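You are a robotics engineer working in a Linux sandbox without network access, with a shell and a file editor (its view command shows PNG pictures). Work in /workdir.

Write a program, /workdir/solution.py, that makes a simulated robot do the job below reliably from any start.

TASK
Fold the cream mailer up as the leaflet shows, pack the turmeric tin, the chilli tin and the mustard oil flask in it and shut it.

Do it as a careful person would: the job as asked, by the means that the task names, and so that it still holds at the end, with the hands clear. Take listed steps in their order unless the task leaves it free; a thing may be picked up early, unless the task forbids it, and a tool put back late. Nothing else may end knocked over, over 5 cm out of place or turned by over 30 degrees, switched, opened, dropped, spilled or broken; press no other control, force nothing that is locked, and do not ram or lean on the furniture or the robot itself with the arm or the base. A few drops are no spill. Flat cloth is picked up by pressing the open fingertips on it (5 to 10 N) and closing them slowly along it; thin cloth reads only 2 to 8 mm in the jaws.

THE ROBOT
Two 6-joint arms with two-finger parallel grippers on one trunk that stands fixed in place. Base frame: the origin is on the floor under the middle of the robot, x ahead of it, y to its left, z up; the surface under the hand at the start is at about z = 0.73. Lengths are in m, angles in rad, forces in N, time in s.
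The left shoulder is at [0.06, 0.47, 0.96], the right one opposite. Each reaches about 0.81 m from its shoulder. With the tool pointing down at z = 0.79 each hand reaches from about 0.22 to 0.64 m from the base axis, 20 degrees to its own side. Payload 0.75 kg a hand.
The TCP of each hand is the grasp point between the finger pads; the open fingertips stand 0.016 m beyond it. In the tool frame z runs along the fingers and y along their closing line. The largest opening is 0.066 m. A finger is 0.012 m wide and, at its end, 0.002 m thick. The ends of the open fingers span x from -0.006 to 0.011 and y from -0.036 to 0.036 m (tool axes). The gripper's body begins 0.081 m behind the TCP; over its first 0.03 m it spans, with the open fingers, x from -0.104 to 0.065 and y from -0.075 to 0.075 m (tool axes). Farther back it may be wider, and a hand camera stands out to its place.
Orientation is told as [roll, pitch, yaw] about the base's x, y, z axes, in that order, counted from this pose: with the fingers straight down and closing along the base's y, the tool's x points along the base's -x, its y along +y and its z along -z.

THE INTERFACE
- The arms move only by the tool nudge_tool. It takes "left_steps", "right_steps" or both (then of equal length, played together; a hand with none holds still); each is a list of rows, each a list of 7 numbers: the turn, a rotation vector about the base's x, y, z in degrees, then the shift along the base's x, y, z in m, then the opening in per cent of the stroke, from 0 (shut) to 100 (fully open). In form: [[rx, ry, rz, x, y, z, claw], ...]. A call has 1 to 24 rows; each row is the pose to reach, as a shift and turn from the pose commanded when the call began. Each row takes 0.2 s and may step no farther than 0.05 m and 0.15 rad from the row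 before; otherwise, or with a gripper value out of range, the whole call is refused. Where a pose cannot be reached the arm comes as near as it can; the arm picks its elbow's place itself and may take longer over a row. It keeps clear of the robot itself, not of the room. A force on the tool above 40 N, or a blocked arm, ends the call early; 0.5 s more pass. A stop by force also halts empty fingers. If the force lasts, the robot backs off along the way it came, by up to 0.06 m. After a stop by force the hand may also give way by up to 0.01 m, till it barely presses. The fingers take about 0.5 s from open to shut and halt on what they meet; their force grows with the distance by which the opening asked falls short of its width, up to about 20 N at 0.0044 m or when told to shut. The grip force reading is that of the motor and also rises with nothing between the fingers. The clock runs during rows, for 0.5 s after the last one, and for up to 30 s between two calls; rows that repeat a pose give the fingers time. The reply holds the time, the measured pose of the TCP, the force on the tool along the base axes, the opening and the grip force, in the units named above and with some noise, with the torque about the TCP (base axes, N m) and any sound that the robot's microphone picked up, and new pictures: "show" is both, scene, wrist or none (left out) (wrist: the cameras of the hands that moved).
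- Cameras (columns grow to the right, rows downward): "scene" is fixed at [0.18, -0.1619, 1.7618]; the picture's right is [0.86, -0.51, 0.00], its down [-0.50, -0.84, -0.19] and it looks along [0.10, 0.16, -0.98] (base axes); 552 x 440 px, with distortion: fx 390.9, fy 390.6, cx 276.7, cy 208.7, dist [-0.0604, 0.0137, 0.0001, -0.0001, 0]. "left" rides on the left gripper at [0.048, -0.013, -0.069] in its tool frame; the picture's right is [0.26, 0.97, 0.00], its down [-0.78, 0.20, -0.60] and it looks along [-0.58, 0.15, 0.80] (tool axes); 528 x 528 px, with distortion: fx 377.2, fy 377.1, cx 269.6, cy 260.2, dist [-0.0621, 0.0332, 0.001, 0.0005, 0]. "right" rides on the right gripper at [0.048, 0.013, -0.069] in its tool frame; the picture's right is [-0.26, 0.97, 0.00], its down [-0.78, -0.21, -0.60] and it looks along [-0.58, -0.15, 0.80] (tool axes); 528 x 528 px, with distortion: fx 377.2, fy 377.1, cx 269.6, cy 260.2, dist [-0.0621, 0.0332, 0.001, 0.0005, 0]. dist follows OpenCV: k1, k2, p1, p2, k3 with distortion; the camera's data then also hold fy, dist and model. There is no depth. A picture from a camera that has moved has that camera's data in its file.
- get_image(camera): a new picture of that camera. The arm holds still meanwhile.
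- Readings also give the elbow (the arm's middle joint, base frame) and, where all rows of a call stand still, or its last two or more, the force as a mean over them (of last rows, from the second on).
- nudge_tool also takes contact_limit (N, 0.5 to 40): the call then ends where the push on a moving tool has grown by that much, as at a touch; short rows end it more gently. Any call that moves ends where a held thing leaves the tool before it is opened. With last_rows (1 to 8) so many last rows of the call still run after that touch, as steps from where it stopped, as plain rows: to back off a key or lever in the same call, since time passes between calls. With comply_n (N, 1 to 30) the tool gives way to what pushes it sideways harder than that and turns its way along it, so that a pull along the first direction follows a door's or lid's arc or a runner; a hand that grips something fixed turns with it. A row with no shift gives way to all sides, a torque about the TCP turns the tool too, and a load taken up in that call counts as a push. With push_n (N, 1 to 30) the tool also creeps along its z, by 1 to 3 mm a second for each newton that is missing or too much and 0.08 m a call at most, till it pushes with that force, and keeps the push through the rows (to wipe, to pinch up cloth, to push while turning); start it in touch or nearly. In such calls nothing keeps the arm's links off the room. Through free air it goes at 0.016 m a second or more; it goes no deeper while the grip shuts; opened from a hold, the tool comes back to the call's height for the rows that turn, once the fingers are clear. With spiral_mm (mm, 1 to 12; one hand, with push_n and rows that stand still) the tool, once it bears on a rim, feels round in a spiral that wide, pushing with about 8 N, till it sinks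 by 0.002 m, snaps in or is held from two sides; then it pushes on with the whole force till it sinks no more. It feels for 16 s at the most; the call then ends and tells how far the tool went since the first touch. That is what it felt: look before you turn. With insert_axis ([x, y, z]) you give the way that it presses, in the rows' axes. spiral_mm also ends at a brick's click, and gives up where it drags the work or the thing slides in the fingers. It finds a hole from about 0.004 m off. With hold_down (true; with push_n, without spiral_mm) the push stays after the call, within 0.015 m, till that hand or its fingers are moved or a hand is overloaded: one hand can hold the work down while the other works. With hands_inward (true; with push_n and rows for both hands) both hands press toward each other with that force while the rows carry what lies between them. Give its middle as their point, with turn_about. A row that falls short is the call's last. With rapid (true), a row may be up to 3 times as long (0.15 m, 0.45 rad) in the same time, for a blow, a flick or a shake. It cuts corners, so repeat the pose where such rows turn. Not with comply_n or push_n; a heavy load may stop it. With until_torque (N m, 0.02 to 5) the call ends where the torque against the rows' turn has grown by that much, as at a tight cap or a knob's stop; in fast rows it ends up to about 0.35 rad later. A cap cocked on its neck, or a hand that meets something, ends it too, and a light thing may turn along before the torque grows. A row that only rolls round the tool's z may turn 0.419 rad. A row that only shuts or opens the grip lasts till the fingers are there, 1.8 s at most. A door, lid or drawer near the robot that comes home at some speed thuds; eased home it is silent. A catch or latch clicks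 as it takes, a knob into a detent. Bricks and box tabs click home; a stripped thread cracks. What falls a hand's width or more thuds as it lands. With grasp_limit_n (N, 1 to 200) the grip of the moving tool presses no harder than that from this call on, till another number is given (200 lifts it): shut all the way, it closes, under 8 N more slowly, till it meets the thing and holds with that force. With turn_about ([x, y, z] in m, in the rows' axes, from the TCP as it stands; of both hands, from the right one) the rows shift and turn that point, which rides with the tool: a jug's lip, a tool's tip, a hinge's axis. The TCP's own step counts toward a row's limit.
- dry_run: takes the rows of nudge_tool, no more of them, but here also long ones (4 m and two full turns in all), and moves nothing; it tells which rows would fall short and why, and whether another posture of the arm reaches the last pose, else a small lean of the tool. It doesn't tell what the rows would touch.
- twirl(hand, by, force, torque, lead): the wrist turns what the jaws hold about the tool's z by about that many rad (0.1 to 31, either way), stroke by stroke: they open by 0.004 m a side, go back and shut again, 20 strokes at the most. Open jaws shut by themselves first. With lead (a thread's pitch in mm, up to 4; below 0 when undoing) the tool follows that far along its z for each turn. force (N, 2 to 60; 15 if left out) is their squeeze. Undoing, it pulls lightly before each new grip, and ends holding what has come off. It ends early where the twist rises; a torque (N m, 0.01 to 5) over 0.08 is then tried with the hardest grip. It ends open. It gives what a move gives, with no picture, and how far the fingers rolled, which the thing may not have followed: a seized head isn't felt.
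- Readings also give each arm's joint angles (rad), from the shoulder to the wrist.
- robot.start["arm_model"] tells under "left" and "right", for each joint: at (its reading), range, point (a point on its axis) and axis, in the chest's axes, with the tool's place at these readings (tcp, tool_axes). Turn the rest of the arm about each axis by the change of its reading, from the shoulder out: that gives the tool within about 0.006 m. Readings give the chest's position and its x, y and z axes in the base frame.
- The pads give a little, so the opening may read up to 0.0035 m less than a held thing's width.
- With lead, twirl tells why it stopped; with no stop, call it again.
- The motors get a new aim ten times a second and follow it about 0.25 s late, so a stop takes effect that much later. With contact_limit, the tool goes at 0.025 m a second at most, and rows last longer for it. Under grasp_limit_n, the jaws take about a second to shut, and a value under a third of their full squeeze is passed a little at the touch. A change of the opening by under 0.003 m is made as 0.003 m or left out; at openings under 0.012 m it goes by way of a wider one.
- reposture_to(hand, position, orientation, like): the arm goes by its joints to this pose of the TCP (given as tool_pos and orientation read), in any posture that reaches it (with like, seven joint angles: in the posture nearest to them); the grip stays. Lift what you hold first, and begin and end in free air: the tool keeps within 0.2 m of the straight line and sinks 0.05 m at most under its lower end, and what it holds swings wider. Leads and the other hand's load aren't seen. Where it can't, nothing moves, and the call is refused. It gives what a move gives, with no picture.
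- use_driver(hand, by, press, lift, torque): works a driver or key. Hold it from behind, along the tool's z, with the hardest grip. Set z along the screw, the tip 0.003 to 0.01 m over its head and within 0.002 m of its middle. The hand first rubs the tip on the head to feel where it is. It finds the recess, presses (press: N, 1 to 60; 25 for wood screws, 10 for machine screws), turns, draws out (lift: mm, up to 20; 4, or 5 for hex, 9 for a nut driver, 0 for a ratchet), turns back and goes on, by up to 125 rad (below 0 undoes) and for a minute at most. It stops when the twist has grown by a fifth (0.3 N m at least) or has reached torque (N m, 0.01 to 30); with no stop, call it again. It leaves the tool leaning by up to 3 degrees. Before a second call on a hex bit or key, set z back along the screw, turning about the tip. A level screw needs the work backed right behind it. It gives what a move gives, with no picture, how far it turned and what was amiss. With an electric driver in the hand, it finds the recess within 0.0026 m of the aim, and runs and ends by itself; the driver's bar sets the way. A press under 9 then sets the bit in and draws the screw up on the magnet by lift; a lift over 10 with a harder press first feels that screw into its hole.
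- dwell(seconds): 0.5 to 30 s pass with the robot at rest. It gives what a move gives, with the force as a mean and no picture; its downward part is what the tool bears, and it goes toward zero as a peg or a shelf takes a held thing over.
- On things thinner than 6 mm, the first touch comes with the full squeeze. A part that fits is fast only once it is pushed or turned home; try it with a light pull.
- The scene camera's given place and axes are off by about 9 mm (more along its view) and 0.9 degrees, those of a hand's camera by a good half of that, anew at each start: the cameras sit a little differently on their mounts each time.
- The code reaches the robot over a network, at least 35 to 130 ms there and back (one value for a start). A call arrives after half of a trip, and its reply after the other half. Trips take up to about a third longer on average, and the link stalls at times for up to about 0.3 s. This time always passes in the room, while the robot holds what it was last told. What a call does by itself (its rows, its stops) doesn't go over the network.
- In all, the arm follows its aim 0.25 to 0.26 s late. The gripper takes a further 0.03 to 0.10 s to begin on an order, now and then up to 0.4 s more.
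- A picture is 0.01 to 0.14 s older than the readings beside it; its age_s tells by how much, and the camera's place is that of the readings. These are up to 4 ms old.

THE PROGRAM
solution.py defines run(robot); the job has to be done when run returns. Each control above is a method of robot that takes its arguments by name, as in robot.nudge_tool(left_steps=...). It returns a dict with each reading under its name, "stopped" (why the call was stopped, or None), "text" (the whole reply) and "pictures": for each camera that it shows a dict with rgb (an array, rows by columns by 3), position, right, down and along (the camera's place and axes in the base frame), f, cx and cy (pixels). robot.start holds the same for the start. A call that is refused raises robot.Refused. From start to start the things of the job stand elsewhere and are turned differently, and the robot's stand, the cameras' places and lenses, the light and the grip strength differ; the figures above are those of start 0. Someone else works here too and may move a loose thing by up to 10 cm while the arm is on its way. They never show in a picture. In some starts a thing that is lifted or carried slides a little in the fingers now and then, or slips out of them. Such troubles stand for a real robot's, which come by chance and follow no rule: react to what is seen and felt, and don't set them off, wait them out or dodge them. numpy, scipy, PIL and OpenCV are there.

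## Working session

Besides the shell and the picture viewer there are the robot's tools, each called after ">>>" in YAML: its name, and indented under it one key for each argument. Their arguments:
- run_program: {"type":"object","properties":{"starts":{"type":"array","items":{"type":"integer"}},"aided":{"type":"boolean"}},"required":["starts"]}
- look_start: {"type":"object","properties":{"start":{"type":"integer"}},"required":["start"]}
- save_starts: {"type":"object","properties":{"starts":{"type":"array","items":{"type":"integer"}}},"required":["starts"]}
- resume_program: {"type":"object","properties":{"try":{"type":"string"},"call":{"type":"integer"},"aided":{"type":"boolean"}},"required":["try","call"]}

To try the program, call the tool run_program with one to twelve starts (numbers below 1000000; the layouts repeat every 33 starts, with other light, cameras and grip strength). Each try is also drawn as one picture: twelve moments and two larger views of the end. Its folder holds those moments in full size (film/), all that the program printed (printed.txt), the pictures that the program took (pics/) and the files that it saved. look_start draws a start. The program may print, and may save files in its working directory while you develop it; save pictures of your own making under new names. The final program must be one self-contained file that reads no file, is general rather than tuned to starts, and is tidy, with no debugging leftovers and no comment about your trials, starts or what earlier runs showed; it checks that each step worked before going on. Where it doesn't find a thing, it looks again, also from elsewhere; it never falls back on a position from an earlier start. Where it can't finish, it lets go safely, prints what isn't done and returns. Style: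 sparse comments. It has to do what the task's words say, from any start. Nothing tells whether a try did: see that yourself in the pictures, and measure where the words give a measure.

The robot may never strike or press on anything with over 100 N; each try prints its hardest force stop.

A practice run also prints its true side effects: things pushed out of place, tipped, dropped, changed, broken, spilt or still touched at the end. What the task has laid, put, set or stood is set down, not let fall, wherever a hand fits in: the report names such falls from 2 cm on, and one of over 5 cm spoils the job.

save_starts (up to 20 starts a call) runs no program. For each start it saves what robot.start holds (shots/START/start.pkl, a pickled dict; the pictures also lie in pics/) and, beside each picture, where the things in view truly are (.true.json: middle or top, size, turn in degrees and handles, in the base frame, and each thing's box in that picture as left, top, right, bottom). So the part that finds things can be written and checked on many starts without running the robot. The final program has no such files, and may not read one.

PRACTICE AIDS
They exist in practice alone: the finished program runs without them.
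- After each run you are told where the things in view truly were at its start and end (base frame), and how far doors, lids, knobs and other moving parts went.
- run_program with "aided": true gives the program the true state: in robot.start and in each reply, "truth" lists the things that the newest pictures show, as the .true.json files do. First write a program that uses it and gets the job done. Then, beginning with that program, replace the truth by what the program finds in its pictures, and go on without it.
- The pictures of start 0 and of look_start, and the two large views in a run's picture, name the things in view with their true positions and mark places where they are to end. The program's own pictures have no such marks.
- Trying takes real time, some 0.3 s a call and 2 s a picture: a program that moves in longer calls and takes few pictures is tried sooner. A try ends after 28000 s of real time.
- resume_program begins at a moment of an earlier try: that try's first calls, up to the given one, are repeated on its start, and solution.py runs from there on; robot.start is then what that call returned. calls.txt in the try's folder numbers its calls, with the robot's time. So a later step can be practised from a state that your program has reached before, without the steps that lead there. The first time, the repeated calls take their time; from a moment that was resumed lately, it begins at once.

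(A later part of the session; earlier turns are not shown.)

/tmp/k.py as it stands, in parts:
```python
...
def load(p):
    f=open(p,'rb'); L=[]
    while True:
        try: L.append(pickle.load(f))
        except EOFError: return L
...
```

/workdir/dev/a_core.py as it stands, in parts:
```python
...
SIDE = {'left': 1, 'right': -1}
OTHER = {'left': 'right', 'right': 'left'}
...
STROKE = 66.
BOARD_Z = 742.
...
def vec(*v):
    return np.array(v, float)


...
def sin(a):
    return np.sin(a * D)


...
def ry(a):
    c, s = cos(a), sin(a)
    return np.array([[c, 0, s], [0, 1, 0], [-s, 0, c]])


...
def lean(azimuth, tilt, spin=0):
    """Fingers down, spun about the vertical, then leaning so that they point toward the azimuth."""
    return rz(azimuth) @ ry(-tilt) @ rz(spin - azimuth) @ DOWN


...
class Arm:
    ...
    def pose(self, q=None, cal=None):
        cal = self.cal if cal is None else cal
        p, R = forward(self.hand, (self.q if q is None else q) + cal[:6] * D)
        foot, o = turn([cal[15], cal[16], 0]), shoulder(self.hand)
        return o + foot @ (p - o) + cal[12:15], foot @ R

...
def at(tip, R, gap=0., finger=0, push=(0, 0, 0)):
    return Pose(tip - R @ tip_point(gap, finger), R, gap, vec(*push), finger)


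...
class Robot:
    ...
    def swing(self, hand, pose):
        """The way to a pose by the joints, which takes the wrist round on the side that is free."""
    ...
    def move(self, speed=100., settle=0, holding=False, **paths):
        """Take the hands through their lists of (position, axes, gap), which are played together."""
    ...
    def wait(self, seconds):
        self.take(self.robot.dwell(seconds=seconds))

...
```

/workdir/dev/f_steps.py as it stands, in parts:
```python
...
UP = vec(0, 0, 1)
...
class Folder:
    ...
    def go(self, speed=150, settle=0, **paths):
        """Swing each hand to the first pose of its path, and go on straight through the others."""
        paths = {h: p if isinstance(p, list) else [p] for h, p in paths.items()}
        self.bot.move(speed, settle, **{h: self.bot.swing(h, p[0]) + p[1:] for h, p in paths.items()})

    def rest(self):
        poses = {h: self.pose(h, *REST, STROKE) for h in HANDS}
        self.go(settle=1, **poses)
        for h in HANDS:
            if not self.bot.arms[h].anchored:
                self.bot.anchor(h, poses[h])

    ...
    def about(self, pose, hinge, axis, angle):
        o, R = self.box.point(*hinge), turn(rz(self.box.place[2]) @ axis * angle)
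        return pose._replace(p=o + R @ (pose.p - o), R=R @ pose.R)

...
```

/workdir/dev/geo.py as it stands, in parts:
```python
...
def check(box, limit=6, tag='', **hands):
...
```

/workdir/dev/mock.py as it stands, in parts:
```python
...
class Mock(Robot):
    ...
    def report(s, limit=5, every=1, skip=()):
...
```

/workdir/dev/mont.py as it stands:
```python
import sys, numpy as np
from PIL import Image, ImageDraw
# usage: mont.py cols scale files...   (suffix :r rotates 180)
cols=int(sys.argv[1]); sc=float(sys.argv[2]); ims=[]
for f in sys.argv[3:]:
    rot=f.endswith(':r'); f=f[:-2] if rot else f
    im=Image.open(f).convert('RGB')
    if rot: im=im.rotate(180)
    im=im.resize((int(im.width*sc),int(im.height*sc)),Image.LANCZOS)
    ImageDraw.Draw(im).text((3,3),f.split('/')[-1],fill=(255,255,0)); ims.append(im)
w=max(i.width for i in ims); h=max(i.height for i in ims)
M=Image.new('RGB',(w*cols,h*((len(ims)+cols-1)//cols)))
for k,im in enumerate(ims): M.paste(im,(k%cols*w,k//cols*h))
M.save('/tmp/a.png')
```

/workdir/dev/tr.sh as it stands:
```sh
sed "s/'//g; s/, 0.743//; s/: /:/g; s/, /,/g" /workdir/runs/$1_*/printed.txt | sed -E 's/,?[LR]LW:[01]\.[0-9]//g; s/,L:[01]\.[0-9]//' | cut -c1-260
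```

```bash
cd /workdir && sh dev/tr.sh 048 | grep -v "^$" | cut -c1-230 | awk 'NR<=50' | sed -E 's/BW:[0-9.]+,FW:[0-9.]+,?//; s/ box \[[^]]*\]//' ; ls runs/048_start0/pics | grep png | tail -3
```

```text
 [111] -91.0 0 {LBE:95.0,LFE:91.4,RBE:93.7,RFE:89.7}
raise_side t201 L [-24,204,42] g66 F[1,-1,2] R [-29,43,3] g0 F[0,-2,20]  [115] -91.0 0 {LBE:95.0,LFE:91.3,RBE:93.7,RFE:89.7}
bite t203 L [-25,204,1] g66 F[-1,0,11] R [-29,43,4] g0 F[1,-2,19]  [117] -91.0 0 {LBE:95.0,LFE:91.3,RBE:93.7,RFE:89.7}
bite t204 L [-23,199,1] g66 F[-4,15,9] R [-29,44,3] g0 F[-2,-9,21]  [119] -91.0 0 {LBE:94.9,LFE:91.3,RBE:93.7,RFE:89.7}
bite t205 L [-25,181,45] g66 F[0,1,-2] R [-29,43,4] g0 F[-2,-8,20]  [121] -91.0 0 {LBE:94.9,LFE:91.3,LIW:1.5,LWT:2.3,RBE:93.7,RFE:89.7}
let_go t207 L [-24,208,17] g66 F[2,-1,2] R [-29,43,4] g0 F[-1,-4,20]  [123] -91.0 0 {LBE:94.9,LFE:91.3,LIW:1.5,LWT:2.3,RBE:93.7,RFE:89.7}
bite t208 L [-25,204,1] g66 F[-3,6,10] R [-29,43,4] g0 F[0,-2,18]  [125] -91.0 0 {LBE:94.9,LFE:91.3,LIW:1.5,LWT:2.3,RBE:93.7,RFE:89.7}
bite t209 L [-24,199,1] g66 F[-2,8,7] R [-29,43,4] g0 F[-2,-6,19]  [127] -91.0 0 {LBE:94.9,LFE:91.3,LIW:1.6,LWT:2.3,RBE:93.7,RFE:89.7}
bite t211 L [-24,121,95] g66 F[-2,6,0] R [-29,43,4] g0 F[0,-2,19]  [129] -91.0 0 {LFE:91.3,LIW:15.4,LOW:54.2,LWT:26.0,RBE:93.7,RFE:89.6}
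raise_side t213 L [-22,119,49] g16 F[0,0,2] R [-29,43,4] g0 F[-1,-3,19]  [131] -91.0 0 {LBE:94.9,LFE:91.3,LIW:6.7,LOW:62.9,LWT:13.8,RBE:93.7,RFE:89.6}
raise_side t214 L [-22,114,48] g5 F[2,-1,0] R [-29,43,4] g0 F[-1,-3,20]  [133] -91.0 0 {LBE:94.9,LFE:91.3,LIW:5.7,LOW:68.2,LWT:13.0,RBE:93.7,RFE:89.6}
raise_side t216 L [-23,146,8] g6 F[-1,1,2] R [-29,43,3] g0 F[-1,-3,19]  [135] -91.0 0 {LBE:94.9,LFE:91.3,LIW:6.6,LOW:7.5,LWT:74.0,RBE:93.7,RFE:89.6}
raise_side t218 L [-24,161,108] g40 F[0,1,-3] R [-29,43,3] g0 F[-1,-2,19]  [137] -91.0 0 {LFE:91.3,LIW:5.4,LOW:28.3,LWT:35.8,RBE:93.7,RFE:89.6}
run t219 L [-22,189,130] g66 F[2,-4,0] R [-28,41,112] g0 F[0,0,-2]  [139] -91.0 0 {LIW:5.3,LWT:35.6,RBE:93.7,RFE:89.6}
 [140] -91.0 0 {LIW:5.3,LWT:35.6,RBE:93.7,RFE:89.6}
raise_side t235 L [-31,44,4] g0 F[-3,5,25] R [-23,205,39] g66 F[2,0,3]  [144] -91.0 0 {LBE:94.9,LFE:91.3,LIW:5.3,LOW:27.6,LWT:35.6,RFE:89.6}
bite t237 L [-31,44,3] g0 F[-2,5,24] R [-23,205,0] g66 F[1,-1,10]  [146] -91.0 0 {LBE:94.9,LFE:91.3,LOW:27.6,LWT:35.6,RBE:93.7,RFE:89.6}
bite t238 L [-31,44,3] g0 F[-3,10,22] R [-22,198,1] g66 F[-2,-10,5]  [148] -91.0 0 {LBE:94.9,LFE:91.3,LOW:27.6,LWT:35.6,RBE:93.7,RFE:89.6}
bite t240 L [-31,44,4] g0 F[-3,10,21] R [-24,180,45] g66 F[-1,0,-3]  [150] -91.0 0 {LBE:94.9,LFE:91.3,LOW:27.6,LWT:35.6,RBE:93.7,RFE:89.6,RWT:1.4}
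let_go t241 L [-31,44,4] g0 F[-3,5,19] R [-24,209,17] g66 F[0,2,1]  [152] -91.0 0 {LBE:94.9,LFE:91.3,LIW:5.3,LOW:27.6,LWT:35.6,RFE:89.6,RWT:1.4}
bite t242 L [-31,43,4] g0 F[-2,4,19] R [-25,205,0] g66 F[-2,-4,7]  [154] -91.0 0 {LBE:94.9,LFE:91.3,LOW:27.6,LWT:35.6,RBE:93.7,RFE:89.6,RWT:1.4}
bite t243 L [-31,44,3] g0 F[-2,4,16] R [-24,199,0] g66 F[-1,-5,6]  [156] -91.0 0 {LBE:94.9,LFE:91.3,LOW:27.6,LWT:35.6,RBE:93.7,RFE:89.6,RWT:1.4}
bite t245 L [-31,44,4] g0 F[-1,1,18] R [-24,121,95] g66 F[-2,-4,1]  [158] -91.0 0 {LBE:94.9,LFE:91.3,LOW:27.6,LWT:35.6,RFE:89.6,RIW:13.2,ROW:54.6,RWT:24.6}
raise_side t246 L [-31,44,4] g0 F[-1,2,19] R [-23,117,48] g17 F[1,0,2]  [160] -91.0 0 {LBE:94.9,LFE:91.3,LOW:27.6,LWT:35.6,RBE:93.7,RFE:89.6,RIW:4.8,ROW:63.0,RWT:13.3}
raise_side t248 L [-31,44,4] g0 F[-1,2,17] R [-24,113,46] g4 F[1,2,0]  [162] -91.0 0 {LBE:94.9,LFE:91.3,LOW:27.6,LWT:35.6,RBE:93.7,RFE:89.6,RIW:3.9,ROW:66.5,RWT:12.1}
raise_side t250 L [-31,44,4] g0 F[-1,2,18] R [-23,145,5] g4 F[0,-2,4]  [164] -91.0 0 {LBE:94.9,LFE:91.3,LOW:27.6,LWT:35.6,RBE:93.7,RFE:89.6,RIW:5.8,ROW:3.2,RWT:74.2}
raise_side t252 L [-31,44,4] g0 F[0,2,19] R [-24,160,108] g40 F[0,0,-2]  [166] -91.0 0 {LBE:94.9,LFE:91.3,LIW:5.3,LOW:27.6,LWT:35.6,RFE:89.6,RIW:3.5,RWT:38.6}
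roll_side t253 L [-31,44,4] g0 F[-1,2,17] R [-21,183,56] g66 F[1,0,2]  [168] -91.0 0 {LBE:94.9,LFE:91.3,LIW:5.3,LOW:27.6,LWT:35.6,RIW:3.5,ROW:24.0,RWT:38.6}
roll_side t255 L [-31,44,4] g0 F[0,1,18] R [-23,91,77] g66 F[-2,-4,1]  [170] -91.0 0 {FW:84.5,LBE:94.9,LFE:91.3,LOW:27.6,LWT:35.6,RBE:93.7,RFE:89.6,RIW:8.0,ROW:61.1,RWT:64.9}
roll_side t257 L [-31,44,4] g0 F[-1,0,18] R [-21,45,39] g49 F[-2,-4,3]  [172] -91.0 0 {LBE:94.9,LFE:91.3,LOW:27.6,LWT:35.6,RBE:93.6,RFE:91.4,RIW:20.4,ROW:90.6,RWT:89.7}
roll_side t258 L [-30,43,4] g0 F[-2,0,18] R [-23,61,13] g32 F[-3,-3,2]  [174] -91.0 0 {LBE:94.9,LFE:91.3,LOW:27.6,LWT:35.6,RBE:92.8,RFE:93.1,RIW:55.8,ROW:90.2,RWT:93.8}
roll_side t259 L [-30,43,4] g0 F[-1,1,18] R [-22,68,7] g25 F[-3,-3,2]  [176] -91.0 0 {LBE:94.9,LFE:91.3,LOW:27.6,LWT:35.6,RBE:90.0,RFE:90.0,RIW:64.4,ROW:89.1,RWT:95.3}
roll_side t260 L [-30,43,4] g0 F[-1,1,19] R [-22,86,8] g5 F[1,4,-4]  [178] -91.0 0 {LBE:94.9,LFE:91.3,LOW:27.6,LWT:35.6,RBE:89.4,RFE:89.4,RIW:106.7,ROW:89.7,RWT:73.6}
roll_side t263 L [-30,43,4] g0 F[0,-1,16] R [-22,86,7] g5 F[1,4,18]  [180] -91.0 0 {LBE:94.9,LFE:91.3,LOW:27.6,LWT:35.6,RBE:89.4,RFE:89.4,RIW:102.9,ROW:89.6,RWT:77.5}
roll_side t264 L [-30,43,4] g0 F[0,0,17] R [-22,86,7] g5 F[2,4,21]  [182] -91.0 0 {LBE:94.9,LFE:91.3,LOW:27.6,LWT:35.6,RBE:89.4,RFE:89.4,RIW:99.2,ROW:89.5,RWT:81.3}
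roll_side t266 L [-30,43,4] g0 F[0,-1,17] R [-22,86,7] g5 F[3,6,22]  [184] -91.0 0 {LBE:94.9,LFE:91.3,LOW:27.6,LWT:35.6,RBE:89.4,RFE:89.4,RIW:95.1,ROW:89.5,RWT:85.4}
  NOTE 185 nudge_tool [heard:click]
roll_side t268 L [-30,43,4] g0 F[-1,0,17] R [-22,87,6] g5 F[3,5,24]  [186] -91.0 0 {LBE:94.9,LFE:91.3,LOW:27.6,LWT:35.6,RBE:89.4,RFE:89.4,RIW:88.9,ROW:89.5,RWT:91.7}
roll_side t269 L [-31,43,4] g0 F[-1,2,20] R [-22,80,7] g25 F[1,1,-2]  [188] -91.0 0 {LBE:94.9,LFE:91.3,LOW:27.6,LWT:35.6,RBE:89.4,RFE:89.4,RIW:88.6,ROW:89.5,RWT:90.6}
roll_side t270 L [-30,41,110] g0 F[0,1,-2] R [-21,77,108] g25 F[0,-1,-3]  [190] -91.0 0 {FW:87.8,LFE:91.3,RBE:89.4,RFE:89.4,RIW:88.7,ROW:89.5,RWT:90.5}
rest t280 L [-19,136,169] g66 F[1,-2,-2] R [-20,135,168] g66 F[4,3,-1] [192]
REST [195] -91.0 0 {LBE:94.9,LFE:91.3,LIW:5.3,LOW:27.3,LWT:35.5,RFE:89.4,RIW:88.7,ROW:89.5,RWT:90.5}
checkpoint e at call 195
 [196] -91.0 0 {LBE:94.9,LFE:91.3,LIW:5.3,LOW:27.3,LWT:35.5,RFE:89.4,ROW:89.5,RWT:90.5}
roll_side t293 L [-21,185,56] g66 F[1,-1,2] R [-30,43,3] g0 F[-1,-2,20]  [200] -91.0 0 {LIW:5.3,LOW:27.3,LWT:35.5,RBE:89.4,RFE:89.4,ROW:89.5,RWT:90.5}
roll_side t295 L [-21,92,78] g66 F[-2,5,1] R [-30,43,3] g0 F[-1,-4,20]  [202] -91.0 0 {FW:87.7,LBE:94.8,LFE:91.2,LIW:9.9,LOW:66.2,LWT:56.9,RBE:89.4,RFE:89.4,ROW:89.5,RWT:90.5}
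roll_side t297 L [-22,48,40] g50 F[-1,5,2] R [-30,43,3] g0 F[0,-4,20]  [204] -91.0 0 {LBE:94.8,LFE:91.2,LIW:13.7,LOW:90.5,LWT:95.9,RBE:89.4,RFE:89.4,ROW:89.5,RWT:90.5}
roll_side t298 L [-22,64,12] g30 F[-2,4,2] R [-30,43,3] g0 F[-2,-4,22]  [206] -91.0 0 {LBE:93.5,LFE:91.9,LIW:46.8,LOW:90.5,LWT:102.5,RBE:89.4,RFE:89.4,ROW:89.5,RWT:90.5}
roll_side t299 L [-21,69,8] g25 F[-2,4,2] R [-30,43,3] g0 F[-2,-4,21]  [208] -91.0 0 {LBE:92.7,LFE:91.7,LIW:55.6,LOW:90.4,LWT:102.3,RBE:89.4,RFE:89.4,ROW:89.5,RWT:90.5}
roll_side t301 L [-21,88,9] g6 F[2,-1,-1] R [-30,43,3] g0 F[-1,-5,20]  [210] -91.0 0 {LBE:89.5,LFE:89.5,LIW:105.4,LOW:90.0,LWT:74.9,RBE:89.4,RFE:89.4,ROW:89.5,RWT:90.5}
251_left.png
252_right.png
253_scene.png
```

```bash
cd /workdir/runs/048_start0/pics && python3 /workdir/dev/mont.py 3 1.1 251_left.png 252_right.png 253_scene.png; ls /workdir/shots | tr '\n' ' '; ls /tmp/*leaf* /workdir/*.png 2>/dev/null
```

```text
0 1 10 11 12 13 14 15 16 17 18 19 2 20 21 22 23 24 25 26 27 28 29 3 30 31 32 4 5 6 7 8 9 
```

View /tmp/a.png

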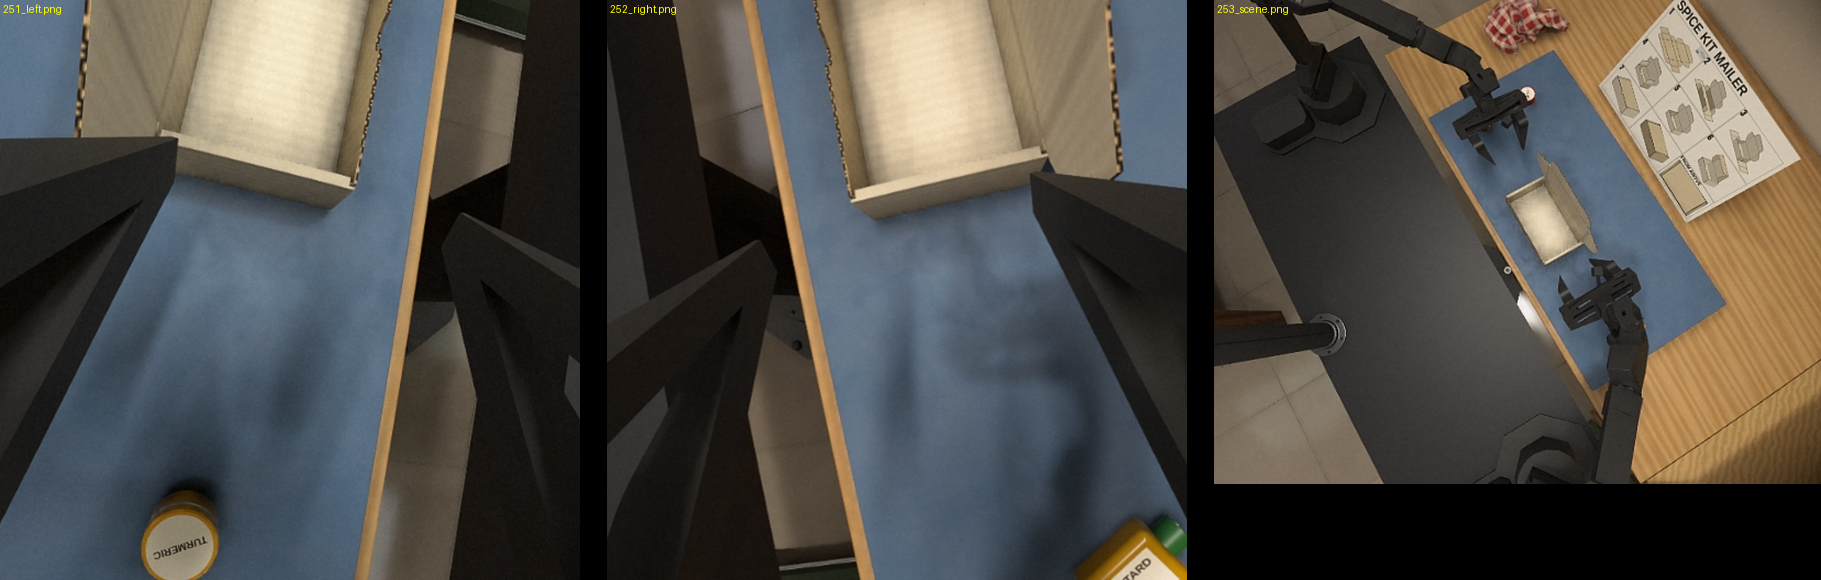

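```bash
cd /workdir && python3 - <<'E'
import pickle, json, numpy as np
L=pickle.load(open('dev/layouts.pkl','rb')); print(type(L), (list(L.items())[0] if isinstance(L,dict) else L[0]))
for s in range(33):
    T=json.load(open([f for f in __import__('glob').glob(f'shots/{s}/pics/*scene*.true.json')][0]))
    T=T if isinstance(T,list) else T.get('things',T)
    d={t['name']:t for t in T}
    if s==0: print([d[k] for k in d if 'tin' in k or 'flask' in k])
    f=lambda k:(tuple(int(round(1000*x)) for x in d[k]['centre'][:2]), int(d[k]['yaw'])) if k in d else None
    print(s, f('cream mailer'), f('turmeric tin'), f('chilli tin'), f('mustard oil flask'))
E
cat dev/b_cal.py
```

```text
<class 'dict'> (0, {'m': array([348., -20.]), 't': [-11, 299], 'c': [120, 303], 'f': [34, -323], 'fy': 34.0})
[{'name': 'turmeric tin', 'centre': [0.337, 0.279, 0.755], 'size': [0.041, 0.041, 0.026], 'yaw': 24.0, 'tilt': 0, 'foot_top_z': [0.742, 0.768], 'box': [239, 103, 253, 119]}, {'name': 'chilli tin', 'centre': [0.468, 0.283, 0.755], 'size': [0.041, 0.041, 0.026], 'yaw': 62.0, 'tilt': 0, 'foot_top_z': [0.742, 0.768], 'box': [280, 78, 293, 96]}, {'name': 'mustard oil flask', 'centre': [0.382, -0.343, 0.752], 'size': [0.066, 0.034, 0.021], 'yaw': 34.0, 'tilt': 0, 'foot_top_z': [0.742, 0.763], 'box': [373, 286, 393, 314]}]
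0 ((348, -20), -90) ((337, 279), 24) ((468, 283), 62) ((382, -343), 34)
1 ((348, -20), -90) ((336, 246), 111) ((528, 273), -65) ((405, -390), 63)
2 ((398, -120), -90) ((434, 138), -146) ((636, 179), 109) ((446, -383), -20)
3 ((298, -70), -90) ((313, 175), 8) ((412, 120), 58) ((437, -322), -148)
4 ((298, -70), -90) ((368, 266), -14) ((484, 131), 48) ((370, -327), 8)
5 ((348, -120), -90) ((362, 224), 162) ((478, 59), 13) ((427, -501), 145)
6 ((398, -20), -90) ((483, 236), 112) ((591, 256), -99) ((441, -300), -21)
7 ((398, -20), -90) ((463, 267), -93) ((616, 228), 73) ((430, -362), 120)
8 ((348, -70), -90) ((346, 185), -146) ((490, 113), -152) ((388, -370), -95)
9 ((348, -20), -90) ((379, 365), -5) ((509, 301), -112) ((349, -306), 153)
10 ((348, -20), -90) ((292, 270), 110) ((451, 197), -177) ((439, -200), 11)
11 ((298, -20), -90) ((287, 242), 150) ((461, 164), 131) ((352, -388), -15)
12 ((348, -20), -90) ((402, 213), 58) ((559, 230), 90) ((467, -211), 143)
13 ((348, -120), -90) ((326, 190), 124) ((552, 222), -127) ((353, -387), -80)
14 ((398, -120), -90) ((417, 192), 101) ((571, 42), -20) ((432, -386), 90)
15 ((348, -20), -90) ((281, 216), 106) ((560, 167), 91) ((339, -318), 38)
16 ((348, -20), -90) ((355, 231), 172) ((569, 162), 125) ((350, -264), -26)
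17 ((348, -70), -90) ((383, 180), -11) ((572, 164), -50) ((464, -419), -33)
18 ((348, -20), -90) ((443, 262), 105) ((558, 252), -72) ((387, -313), -52)
19 ((348, -20), -90) ((327, 237), 160) ((511, 304), 81) ((349, -338), -7)
20 ((398, -20), -90) ((398, 351), 139) ((577, 271), -25) ((456, -320), 46)
21 ((348, -120), -90) ((395, 227), -161) ((472, 128), 18) ((460, -362), 57)
22 ((248, -20), -90) ((279, 313), -20) ((448, 179), 90) ((357, -210), -162)
23 ((348, -20), -90) ((367, 297), -112) ((498, 328), 38) ((481, -376), 80)
24 ((398, -20), -90) ((389, 236), -136) ((540, 188), -14) ((464, -353), 121)
25 ((348, -20), -90) ((336, 342), 175) ((527, 176), -114) ((332, -258), 46)
26 ((348, -70), -90) ((356, 309), -3) ((560, 258), 52) ((345, -383), 79)
27 ((348, -20), -90) ((393, 322), -62) ((507, 146), -103) ((460, -275), -24)
28 ((348, -70), -90) ((299, 200), 178) ((465, 185), -154) ((320, -296), 10)
29 ((298, -70), -90) ((281, 173), 113) ((421, 242), 43) ((417, -298), -99)
30 ((348, -20), -90) ((368, 302), -3) ((535, 209), 108) ((394, -360), -34)
31 ((351, -48), -90) ((339, 274), 44) ((475, 281), 11) ((496, -344), -1)
32 ((398, -20), -90) ((435, 328), -13) ((570, 148), 173) ((459, -332), -117)


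# ---------------------------------------------------------------- calibration

def parked(hand):
    return Pose(vec(300, 360 * SIDE[hand], 970), DOWN)


def looking_at(arm, target, R, distance):
    c, Rc = arm.mount
    return Pose(target - R @ (c + unit(Rc[:, 2] + [.08, -.06 * SIDE[arm.hand], .06]) * distance), R)


def fit_arms(bot, shots, place):
    """Fit both arms' calibrations, and the frame that they share, to camera poses seen from the blank."""
    floor = np.diag([.2 ** 2] * 3 + [.04 ** 2] * 3)
    weights = [np.linalg.cholesky(np.linalg.inv(np.linalg.inv(H) + floor)).T for _, _, _, H in shots]
    origin = vec(place[0], place[1], 0)

    def moved(pose, x):
        return rz(x[2]) @ (pose[0] - origin) + origin + [x[0], x[1], 0], rz(x[2]) @ pose[1]

    def errors(x):
        cal = {'left': x[:17], 'right': x[17:34]}
        e = [x / np.r_[ARM_SPREAD, ARM_SPREAD, 20, 20, 1.5]]
        for (hand, q, pose, _), w in zip(shots, weights):
            (c, R), (c0, R0) = bot.arms[hand].camera(q, cal[hand]), moved(pose, x[34:])
            e.append(w @ np.r_[c - c0, cv2.Rodrigues(R @ R0.T)[0][:, 0] / D])
        return np.concatenate(e)

    fit = least_squares(errors, np.r_[bot.arms['left'].cal, bot.arms['right'].cal, 0, 0, 0], method='lm',
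                        diff_step=None, x_scale=1., max_nfev=400)
    x = fit.x
    bot.arms['left'].cal, bot.arms['right'].cal = x[:17], x[17:34]
    shots[:] = [(hand, q, moved(pose, x[34:]), H) for hand, q, pose, H in shots]
    bot.scene_pose = moved(bot.scene_pose, x[34:])
    return place + x[34:], np.linalg.norm(fit.fun[37:].reshape(-1, 6), axis=1)


def calibrate(bot):
    for h in HANDS:
        bot.anchor(h, parked(h))
    view = bot.look('scene')
    score, place = match_blank(view, vec(350, -50), 210, np.arange(-30, 31, 2))
    seen = fit_camera(view, place) if score > .3 else None
    if seen is None:
        raise Trouble('the flat mailer was not found')
    bot.scene_pose = seen[0]
    shots = []
    for h in HANDS:
        arm, s = bot.arms[h], SIDE[h]
        for x, y, azimuth, tilt, spin, distance in (
                (20, 90, -90, 30, 0, 260), (20, 70, -90, 5, -90, 250), (20, 110, -50, 5, -45, 210),
                (10, 110, 0, -20, 0, 240), (90, 100, 0, 5, 0, 220), (30, 70, -50, 25, 85, 270), (0, 100, -60, 15, 45, 210)):
            target = vec(place[0] + x, place[1] + y * s, BOARD_Z)
            options = [looking_at(arm, target + [-.5 * k, s * k, 0], lean(azimuth * s, tilt + k / 5, spin * s), distance)
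                       for k in (0, 15, 30, 45, 60, 75)]
            options = [o for o in options if arm.solve(o[0] + [8, -8 * s, 0], o[1]) is not None]
            if not options:
                continue
            bot.move(speed=140, settle=2, **{h: options[0]})
            view = bot.look(h)
            seen = locate_camera(view, place, 45)
            if seen is not None:
                shots.append((h, view.q, *seen))
        bot.move(speed=140, **{h: parked(h)})
    place, misfit = fit_arms(bot, shots, place)
    print('calibration', place, misfit.round(1), bot.arms['left'].cal.round(1), bot.arms['right'].cal.round(1))
    return place
```

```bash
cd /workdir && cat > /tmp/s2.py <<'E'
for f in ('lib','geo','mock'): exec(open(f'/workdir/dev/{f}.py').read())
TRAY=dict(FW=89,BW=89,LFE=90,RFE=90,LBE=90,RBE=90,LOW=90,LWT=90,LIW=90,ROW=90,RWT=90,RIW=90)
for y0 in (-20,-70):
  for hand in ('right',):
    for spin in (90,-90):
      for lean_ in (-60,):
        print(y0,hand,spin,lean_)
        for tau in (0,30,60,90,110,130):
            box=mk((335,y0,0),TF=tau,**TRAY); F=Folder(None,box)
            p=F.about(box.pose(hand,(53.6,52,153+18),(0,lean_,spin),1.5),(53.6,0,153),vec(0,1,0),-tau)
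            hold=box.pose(OTHER[hand],(-51,48,22),(0,-36,90),1.5)
            check(box,6,f'  {tau}',**{hand:p,OTHER[hand]:hold})
E
python3 /tmp/s2.py | sed -E 's/;? ?-?[0-9]+ [LR]:f[+-]1\/(tuck|front);?//g'
```

```text
-20 right 90 -60
  0 R[1.9 1.5 0.8 1. ] L[2.  1.3 0.4 1.3] -8 L:f-1/left inner; -8 L:f-1/left front ear; -8 L:f-1/left outer; -8 L:f-1/left top 1 L:f+1/left outer; 1 L:f+1/left front ear; 3 L:f+1/left top; 4 L:f+1/left inner
  30 R[2.1 2.1 0.6 0.1] L[2.  1.3 0.4 1.3] -8 L:f-1/left inner; -8 L:f-1/left front ear; -8 L:f-1/left outer; -8 L:f-1/left top 1 L:f+1/left outer; 1 L:f+1/left front ear; 3 L:f+1/left top; 4 L:f+1/left inner
  60 R[ 2.3  2.7  0.9 -0.9] L[2.  1.3 0.4 1.3] -8 L:f-1/left inner; -8 L:f-1/left front ear; -8 L:f-1/left outer; -8 L:f-1/left top 1 L:f+1/left outer; 1 L:f+1/left front ear; 3 L:f+1/left top; 4 L:f+1/left inner
  90 R[ 2.3  2.9  1.3 -1.5] L[2.  1.3 0.4 1.3] -8 L:f-1/left inner; -8 L:f-1/left front ear; -8 L:f-1/left outer; -8 L:f-1/left top 1 L:f+1/left outer; 1 L:f+1/left front ear; 3 L:f+1/left top; 4 L:f+1/left inner
  110 R[ 2.2  2.8  1.6 -1.8] L[2.  1.3 0.4 1.3] -8 L:f-1/left inner; -8 L:f-1/left front ear; -8 L:f-1/left outer; -8 L:f-1/left top 1 L:f+1/left outer; 1 L:f+1/left front ear; 3 L:f+1/left top; 4 L:f+1/left inner
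  130 R[ 2.1  2.7  1.7 -2.1] L[2.  1.3 0.4 1.3] -8 L:f-1/left inner; -8 L:f-1/left front ear; -8 L:f-1/left outer; -8 L:f-1/left top 1 R:f-1/right wing; 1 L:f+1/left outer; 1 L:f+1/left front ear; 3 L:f+1/left top; 4 R:f-1/lid; 4 L:f+1/left inner
-20 right -90 -60
  0 R[ 1.9  1.5  0.8 -2.1] L[2.  1.3 0.4 1.3] -8 L:f-1/left inner; -8 L:f-1/left front ear; -8 L:f-1/left outer; -8 L:f-1/left top 1 L:f+1/left outer; 1 L:f+1/left front ear; 3 L:f+1/left top; 4 L:f+1/left inner
  30 R[ 2.1  2.   0.6 -3. ] L[2.  1.3 0.4 1.3] -8 L:f-1/left inner; -8 L:f-1/left front ear; -8 L:f-1/left outer; -8 L:f-1/left top 1 L:f+1/left outer; 1 L:f+1/left front ear; 3 L:f+1/left top; 4 L:f+1/left inner
  60 R[2.3 2.7 0.8 2.2] L[2.  1.3 0.4 1.3] -8 L:f-1/left inner; -8 L:f-1/left front ear; -8 L:f-1/left outer; -8 L:f-1/left top 1 L:f+1/left outer; 1 L:f+1/left front ear; 3 L:f+1/left top; 4 L:f+1/left inner
  90 R[2.3 2.9 1.3 1.6] L[2.  1.3 0.4 1.3] -8 L:f-1/left inner; -8 L:f-1/left front ear; -8 L:f-1/left outer; -8 L:f-1/left top 1 L:f+1/left outer; 1 L:f+1/left front ear; 3 L:f+1/left top; 4 L:f+1/left inner
  110 R[2.2 2.9 1.6 1.3] L[2.  1.3 0.4 1.3] -8 L:f-1/left inner; -8 L:f-1/left front ear; -8 L:f-1/left outer; -8 L:f-1/left top 1 L:f+1/left outer; 1 L:f+1/left front ear; 3 L:f+1/left top; 4 L:f+1/left inner
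  130 R[2.1 2.8 1.8 1. ] L[2.  1.3 0.4 1.3] -8 L:f-1/left inner; -8 L:f-1/left front ear; -8 L:f-1/left outer; -8 L:f-1/left top 1 L:f+1/left outer; 1 L:f+1/left front ear; 2 R:f+1/right wing; 3 L:f+1/left top; 4 R:d405/right outer; 4 R:f+1/lid; 4 L:f+1/left inner; 5 R:d405/front; 6 R:d405/right front ear
-70 right 90 -60
  0 R[2.  1.4 0.9 1. ] L[1.8 1.1 0.4 1.6] -8 L:f-1/left inner; -8 L:f-1/left front ear; -8 L:f-1/left outer; -8 L:f-1/left top 1 L:f+1/left outer; 1 L:f+1/left front ear; 3 L:f+1/left top; 4 L:f+1/left inner
  30 R[2.2 2.  0.7 0.1] L[1.8 1.1 0.4 1.6] -8 L:f-1/left inner; -8 L:f-1/left front ear; -8 L:f-1/left outer; -8 L:f-1/left top 1 L:f+1/left outer; 1 L:f+1/left front ear; 3 L:f+1/left top; 4 L:f+1/left inner
  60 R[ 2.4  2.6  0.9 -0.9] L[1.8 1.1 0.4 1.6] -8 L:f-1/left inner; -8 L:f-1/left front ear; -8 L:f-1/left outer; -8 L:f-1/left top 1 L:f+1/left outer; 1 L:f+1/left front ear; 3 L:f+1/left top; 4 L:f+1/left inner
  90 R[ 2.4  2.7  1.4 -1.5] L[1.8 1.1 0.4 1.6] -8 L:f-1/left inner; -8 L:f-1/left front ear; -8 L:f-1/left outer; -8 L:f-1/left top 1 L:f+1/left outer; 1 L:f+1/left front ear; 3 L:f+1/left top; 4 L:f+1/left inner
  110 R[ 2.3  2.7  1.7 -1.8] L[1.8 1.1 0.4 1.6] -8 L:f-1/left inner; -8 L:f-1/left front ear; -8 L:f-1/left outer; -8 L:f-1/left top 1 L:f+1/left outer; 1 L:f+1/left front ear; 3 L:f+1/left top; 4 L:f+1/left inner
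  130 R[ 2.2  2.6  1.8 -2.2] L[1.8 1.1 0.4 1.6] -8 L:f-1/left inner; -8 L:f-1/left front ear; -8 L:f-1/left outer; -8 L:f-1/left top 1 R:f-1/right wing; 1 L:f+1/left outer; 1 L:f+1/left front ear; 3 L:f+1/left top; 4 R:f-1/lid; 4 L:f+1/left inner
-70 right -90 -60
  0 R[ 2.   1.4  0.9 -2.1] L[1.8 1.1 0.4 1.6] -8 L:f-1/left inner; -8 L:f-1/left front ear; -8 L:f-1/left outer; -8 L:f-1/left top 1 L:f+1/left outer; 1 L:f+1/left front ear; 3 L:f+1/left top; 4 L:f+1/left inner
  30 R[ 2.2  2.   0.7 -3. ] L[1.8 1.1 0.4 1.6] -99 right/UNREACH; -8 L:f-1/left inner; -8 L:f-1/left front ear; -8 L:f-1/left outer; -8 L:f-1/left top 1 L:f+1/left outer; 1 L:f+1/left front ear; 3 L:f+1/left top; 4 L:f+1/left inner
  60 R[2.4 2.6 0.9 2.3] L[1.8 1.1 0.4 1.6] -8 L:f-1/left inner; -8 L:f-1/left front ear; -8 L:f-1/left outer; -8 L:f-1/left top 1 L:f+1/left outer; 1 L:f+1/left front ear; 3 L:f+1/left top; 4 L:f+1/left inner
  90 R[2.4 2.8 1.4 1.6] L[1.8 1.1 0.4 1.6] -8 L:f-1/left inner; -8 L:f-1/left front ear; -8 L:f-1/left outer; -8 L:f-1/left top 1 L:f+1/left outer; 1 L:f+1/left front ear; 3 L:f+1/left top; 4 L:f+1/left inner
  110 R[2.4 2.7 1.7 1.3] L[1.8 1.1 0.4 1.6] -8 L:f-1/left inner; -8 L:f-1/left front ear; -8 L:f-1/left outer; -8 L:f-1/left top 1 L:f+1/left outer; 1 L:f+1/left front ear; 3 L:f+1/left top; 4 L:f+1/left inner
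  130 R[2.2 2.6 1.9 1. ] L[1.8 1.1 0.4 1.6] -8 L:f-1/left inner; -8 L:f-1/left front ear; -8 L:f-1/left outer; -8 L:f-1/left top 1 L:f+1/left outer; 1 L:f+1/left front ear; 2 R:f+1/right wing; 3 L:f+1/left top; 4 R:d405/right outer; 4 R:f+1/lid; 4 L:f+1/left inner; 5 R:d405/front; 6 R:d405/right front ear
```

```bash
cd /workdir && cat > dev/g_lid.py <<'E'


# ---------------------------------------------------------------- packing and shutting

Item = namedtuple('Item', 'name hand width height length slot tilt')
ITEMS = (Item('turmeric tin', 'left', 41, 26, 41, 50, 12), Item('chilli tin', 'left', 41, 26, 41, -50, -12),
         Item('mustard oil flask', 'right', 34, 21, 66, 0, 0))
LID = vec(52, 0, 53)
ACROSS = vec(0, 1, 0)


class Packer(Folder):
    def grasp(self, item, centre, azimuth, tilt, gap, above=0):
        R = lean(azimuth, tilt, azimuth + 180)
        return at(vec(*centre[:2], BOARD_Z + 9 + above), R, gap)

    def slot(self, item, tilt, gap, above=0, push=0):
        low = 2 + 9 + item.width / 2 * abs(sin(item.tilt))
        pose = self.pose(item.hand, (-2, item.slot, low + above), (tilt, 0, -180), gap, push=(0, 0, -push))
        return self.about(pose, (0, item.slot * SIDE[item.hand], low + above), vec(1, 0, 0), item.tilt * SIDE[item.hand])

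    def pack(self, item, centre, azimuth, tilt):
        bot, hand = self.bot, item.hand

        def grasp(gap, above=0):
            return self.grasp(item, centre, azimuth, tilt, gap, above)

        beside = self.pose(hand, (-15, 225, 85), (tilt, 0, -180), 0)
        self.go(**{hand: [grasp(STROKE, 90)]})
        bot.move(80, 1, **{hand: [grasp(STROKE, 30), grasp(STROKE)]})
        bot.move(50, 2, **{hand: grasp(0)})
        bot.move(80, holding=True, **{hand: grasp(0, 70)})
        bot.move(120, holding=True, **{hand: bot.swing(hand, beside) + [self.slot(item, tilt, 0, 70)]})
        bot.move(60, 2, holding=True, **{hand: [self.slot(item, tilt, 0, 10), self.slot(item, tilt, 0, 0, 3)]})
        gap = item.width + 8
        bot.move(40, 2, **{hand: self.slot(item, tilt, gap)})
        bot.move(100, **{hand: [self.slot(item, tilt, gap, 90), self.pose(hand, (-25, 150, 150), (tilt, -10, -180), gap)]})

    def on_side(self, hand, x):
        """Poses that bring both open fingertips down on a side wall."""
        return [self.pose(hand, (x, 86 + above / 2, 55 + above), (0, -42, 90), 44, push=(0, 0, 0 if above else -15))
                for above in (70, 12, 0)]

    def on_front(self, hand, gap, above=0, push=0):
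        return self.pose(hand, (-51.4, 14 + .3 * above, 24 + above), (0, -17, 90), gap, push=(0, 0, -push))

    def hold_front(self, hand):
        self.go(**{hand: [self.on_front(hand, 26, above) for above in (110, 45, 0)]})
        self.bot.move(40, 1, **{hand: [self.on_front(hand, 0), self.on_front(hand, 0), self.on_front(hand, 0, push=10)]})

    def leave_front(self, hand):
        return [self.on_front(hand, 0), self.on_front(hand, 26), self.on_front(hand, 26), self.on_front(hand, 26, 110)]

    def fold_tuck(self, hand):
        """Pinch the tuck flap from the side and roll it over."""
        bot, other = self.bot, OTHER[hand]

        def grip(fold, gap, back=0):
            pose = self.pose(hand, LID + (0, 52 + back, 118 + .58 * back), (0, -60, 90), gap)
            return self.about(pose, LID + 100 * UP, ACROSS, -fold)

        self.go(**{hand: [grip(0, 40, 70), grip(0, 40)], other: self.on_side(other, -18)})
        bot.move(40, 1, **{hand: grip(0, 0)})
        bot.move(100, **{hand: [grip(a, 0) for a in np.linspace(0, 130, 10)[1:]]})
        bot.wait(6)
        bot.move(120, **{hand: [grip(a, 0) for a in (110, 90, 76)] + [grip(76, 30)] * 2 + [grip(76, 30, 70)]})
        self.go(200, **{hand: [grip(40, 30, 90), grip(0, 30, 90)], other: self.on_side(other, -18)[::-1]})

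    def fold_wing(self, hand):
        bot, other = self.bot, OTHER[hand]

        def behind(x, y, gap, away=0):
            return self.pose(hand, vec(x, y, 95) + away * vec(0, 55, 35), (0, -59, -90), gap, -1)

        arc = (62, 113, 64), (33, 107, 64), (22, 86, 64), (27, 69, 64), (33, 61, 58), (47, 61, 8)
        self.hold_front(other)
        self.go(200, **{hand: [behind(75, 113, 64, 1), behind(75, 113, 64)]})
        bot.move(80, **{hand: [behind(*a) for a in arc]})
        bot.wait(4)
        bot.move(120, **{hand: [behind(x, y, 55 - x) for x, y, _ in arc[:1:-1]] + [behind(22, 103, 40), behind(22, 103, 40, 1)]})
        bot.move(150, **{other: self.leave_front(other)})

    def on_lid(self, hand, fold, r, tilt, gap=STROKE, above=0, push=0):
        """The rear fingertip on the lid, r from its crease."""
        tip = LID + ry(-fold) @ vec(1 + above, 8, r)
        return self.pose(hand, tip, (tilt, -10, 90), gap, -1, (0, 0, -push))

    def astride(self, hand, fold, tuck):
        """One fingertip on the lid and the other on the tuck flap, which they hold at its angle."""
        line = ry(-fold) @ (vec(1, 0, 68) - vec(0, 0, 100) - ry(-tuck) @ vec(1, 0, 28))
        return self.on_lid(hand, fold, 68, np.arctan2(line[2], line[0]) / D, np.linalg.norm(line))

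    def shut(self, hand):
        bot, other = self.bot, OTHER[hand]
        self.go(**{hand: [self.on_lid(hand, 0, 180, 0, above=7), self.on_lid(hand, 0, 76, 0, above=7)],
                   other: self.on_side(other, -18)})
        bot.move(50, **{hand: [self.on_lid(hand, a, 76, 0) for a in (0, 12, 24)]})
        bot.move(50, **{hand: [self.on_lid(hand, a, r, 0) for a, r in ((36, 74), (46, 71))]})
        bot.move(100, **{other: self.on_side(other, -18)[::-1]})
        bot.move(50, **{hand: self.on_lid(hand, 54, 68, 0)})
        bot.move(40, 1, **{hand: [self.astride(hand, *a) for a in ((54, 75), (55, 95), (56, 112))]})
        bot.move(40, 1, **{hand: [self.astride(hand, *a) for a in ((62, 112), (69, 110))]})
        bot.move(60, **{hand: [self.on_lid(hand, 71, 68, 14, 50), self.on_lid(hand, 74, 68, 0)]})
        bot.move(40, 2, **{hand: [self.on_lid(hand, 82, 68, 0), self.on_lid(hand, 90, 68, 0, push=5)]})
        bot.move(40, 3, **{hand: self.on_lid(hand, 90, 68, 0, push=14)})
        bot.move(80, **{hand: [self.on_lid(hand, 90, 68, 0), self.on_lid(hand, 90, 68, 0, above=90)]})
E
cat > /tmp/p10.py <<'E'
for f in ('lib','geo','mock'): exec(open(f'/workdir/dev/{f}.py').read())
TRAY=dict(FW=89,BW=89,LFE=90,RFE=90,LBE=90,RBE=90,LOW=90,LWT=90,LIW=90,ROW=90,RWT=90,RIW=90)
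for y in (-20,-70):
    print('=====',y)
    box=mk((335,y,0),**TRAY); F=Packer(Mock(box),box); F.rest(); F.bot.log=[]
    F.pack(ITEMS[0],(337,279),0,12); F.pack(ITEMS[1],(468,283),0,12); F.rest(); F.pack(ITEMS[2],(382,-343),-56,12); F.rest()
    F.bot.report(6, 2)
    F.fold_tuck('right'); F.rest(); F.bot.report(6,2,skip=['tuck']); box.folds['tuck']=78
    F.fold_wing('right'); box.folds['right wing']=88; F.rest(); F.bot.report(6,2,skip=['right wing'])
    F.fold_wing('left'); box.folds['left wing']=88; F.rest(); F.bot.report(6,2,skip=['left wing'])
    F.shut('left'); F.bot.report(6,2,skip=['lid','tuck'])
E
python3 /tmp/p10.py | cut -c1-250
```

```text
===== -20
8 pack (4) q5 0.72 q6 1.90 3 L:f-1/left inner@3; 3 L:f-1/left top@3; 5 L:f-1/left front ear@3
9 pack (11) q5 0.72 q6 2.09 6 L:f-1/left inner@0
16 pack (4) q5 0.72 q6 1.89 3 L:f+1/right inner@3; 3 L:f+1/right top@3; 5 L:f+1/right front ear@3
17 pack (16) q5 0.72 q6 2.09 6 L:f+1/right inner@0
time 90.2 calls 27
  JUMP 32 right [-0.05  0.02 -0.1  -0.26  0.01  0.37]
  JUMP 32 right [-0.04  0.04 -0.1  -0.21  0.06  0.33]
28 fold_tuck (9) q5 0.49 q6 1.51 -1 L:f-1/left outer@8; -0 L:f+1/left top@8; -0 L:f-1/left top@8; -0 L:f+1/left outer@8; 1 L:f+1/left inner@8; 1 L:f-1/left inner@8; 1 L:f+1/left front ear@8; 3 L:rail/left wing@8
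29 fold_tuck (3) q5 0.49 q6 1.04 -1 L:f-1/left outer@0; -0 L:f+1/left top@0; -0 L:f-1/left top@0; -0 L:f+1/left outer@0; 1 L:f+1/left inner@0; 1 L:f-1/left inner@0; 1 L:f+1/left front ear@0; 3 L:rail/left wing@0
30 fold_tuck (27) q5 0.49 q6 2.13 -1 L:f-1/left outer@0; -0 L:f+1/left top@0; -0 L:f-1/left top@0; -0 L:f+1/left outer@0; 1 L:f+1/left inner@0; 1 L:f-1/left inner@0; 1 L:f+1/left front ear@0; 3 L:rail/left wing@0; 3 R:f-1/right wing@26
31 fold_tuck (17) q5 0.49 q6 2.05 -1 L:f-1/left outer@0; -0 L:f+1/left top@0; -0 L:f-1/left top@0; -0 L:f+1/left outer@0; 1 L:f+1/left inner@0; 1 L:f-1/left inner@0; 1 L:f+1/left front ear@0; 3 L:rail/left wing@0; 6 R:f-1/right wing@0
32 fold_tuck (10) q5 0.49 q6 1.33 -1 L:f-1/left outer@0; -0 L:f+1/left top@0; -0 L:f-1/left top@0; -0 L:f+1/left outer@0; 1 L:f+1/left inner@0; 1 L:f-1/left inner@0; 1 L:f+1/left front ear@0; 3 L:rail/left wing@0
time 115.2 calls 33
34 hold_front (9) q5 0.65 q6 2.49 -12 L:rail/tuck@6
35 hold_front (5) q5 0.65 q6 2.47 -1 L:f+1/front@2; -1 L:f-1/front@2
36 fold_wing (26) q5 0.65 q6 2.47 -1 L:f+1/front@0; -1 L:f-1/front@0
37 fold_wing (10) q5 0.65 q6 2.47 -1 L:f+1/front@0; -1 L:f-1/front@0; 2 R:f-1/lid@9; 5 R:f+1/lid@9
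38 fold_wing (8) q5 0.65 q6 2.47 -1 L:f+1/front@0; -1 L:f-1/front@0; 2 R:f-1/lid@0; 5 R:f+1/lid@0
39 fold_wing (7) q5 0.65 q6 2.50 -9 L:rail/tuck@4; -1 L:f+1/front@0; -1 L:f-1/front@0
time 142.4 calls 40
41 hold_front (9) q5 0.57 q6 2.41 -12 R:rail/tuck@6; 3 R:rail/right wing@8
42 hold_front (5) q5 0.57 q6 2.38 -1 R:f+1/front@2; -1 R:f-1/front@2; 3 R:rail/right wing@0
43 fold_wing (26) q5 0.57 q6 2.38 -1 R:f+1/front@0; -1 R:f-1/front@0; 3 R:rail/right wing@0
44 fold_wing (10) q5 0.57 q6 2.38 -1 R:f+1/front@0; -1 R:f-1/front@0; 2 L:f+1/lid@9; 3 R:rail/right wing@0; 5 L:f-1/lid@9
45 fold_wing (8) q5 0.57 q6 2.38 -1 R:f+1/front@0; -1 R:f-1/front@0; 2 L:f+1/lid@0; 3 R:rail/right wing@0; 5 L:f-1/lid@0
46 fold_wing (7) q5 0.57 q6 2.42 -9 R:rail/tuck@4; -1 R:f+1/front@0; -1 R:f-1/front@0; 3 R:rail/right wing@0
time 169.7 calls 47
  LEANED left [311. -13. 821.] [ 1.21  0.6   1.52 -0.45  0.76  3.07]Traceback (most recent call last):
  File "/tmp/p10.py", line 11, in <module>
    F.shut('left'); F.bot.report(6,2,skip=['lid','tuck'])
    ~~~~~~^^^^^^^^
  File "<string>", line 922, in shut
  File "<string>", line 17, in move
  File "<string>", line 429, in move
  File "<string>", line 47, in _loud
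  File "<string>", line 185, in reach
Trouble: the left hand cannot reach its place
```

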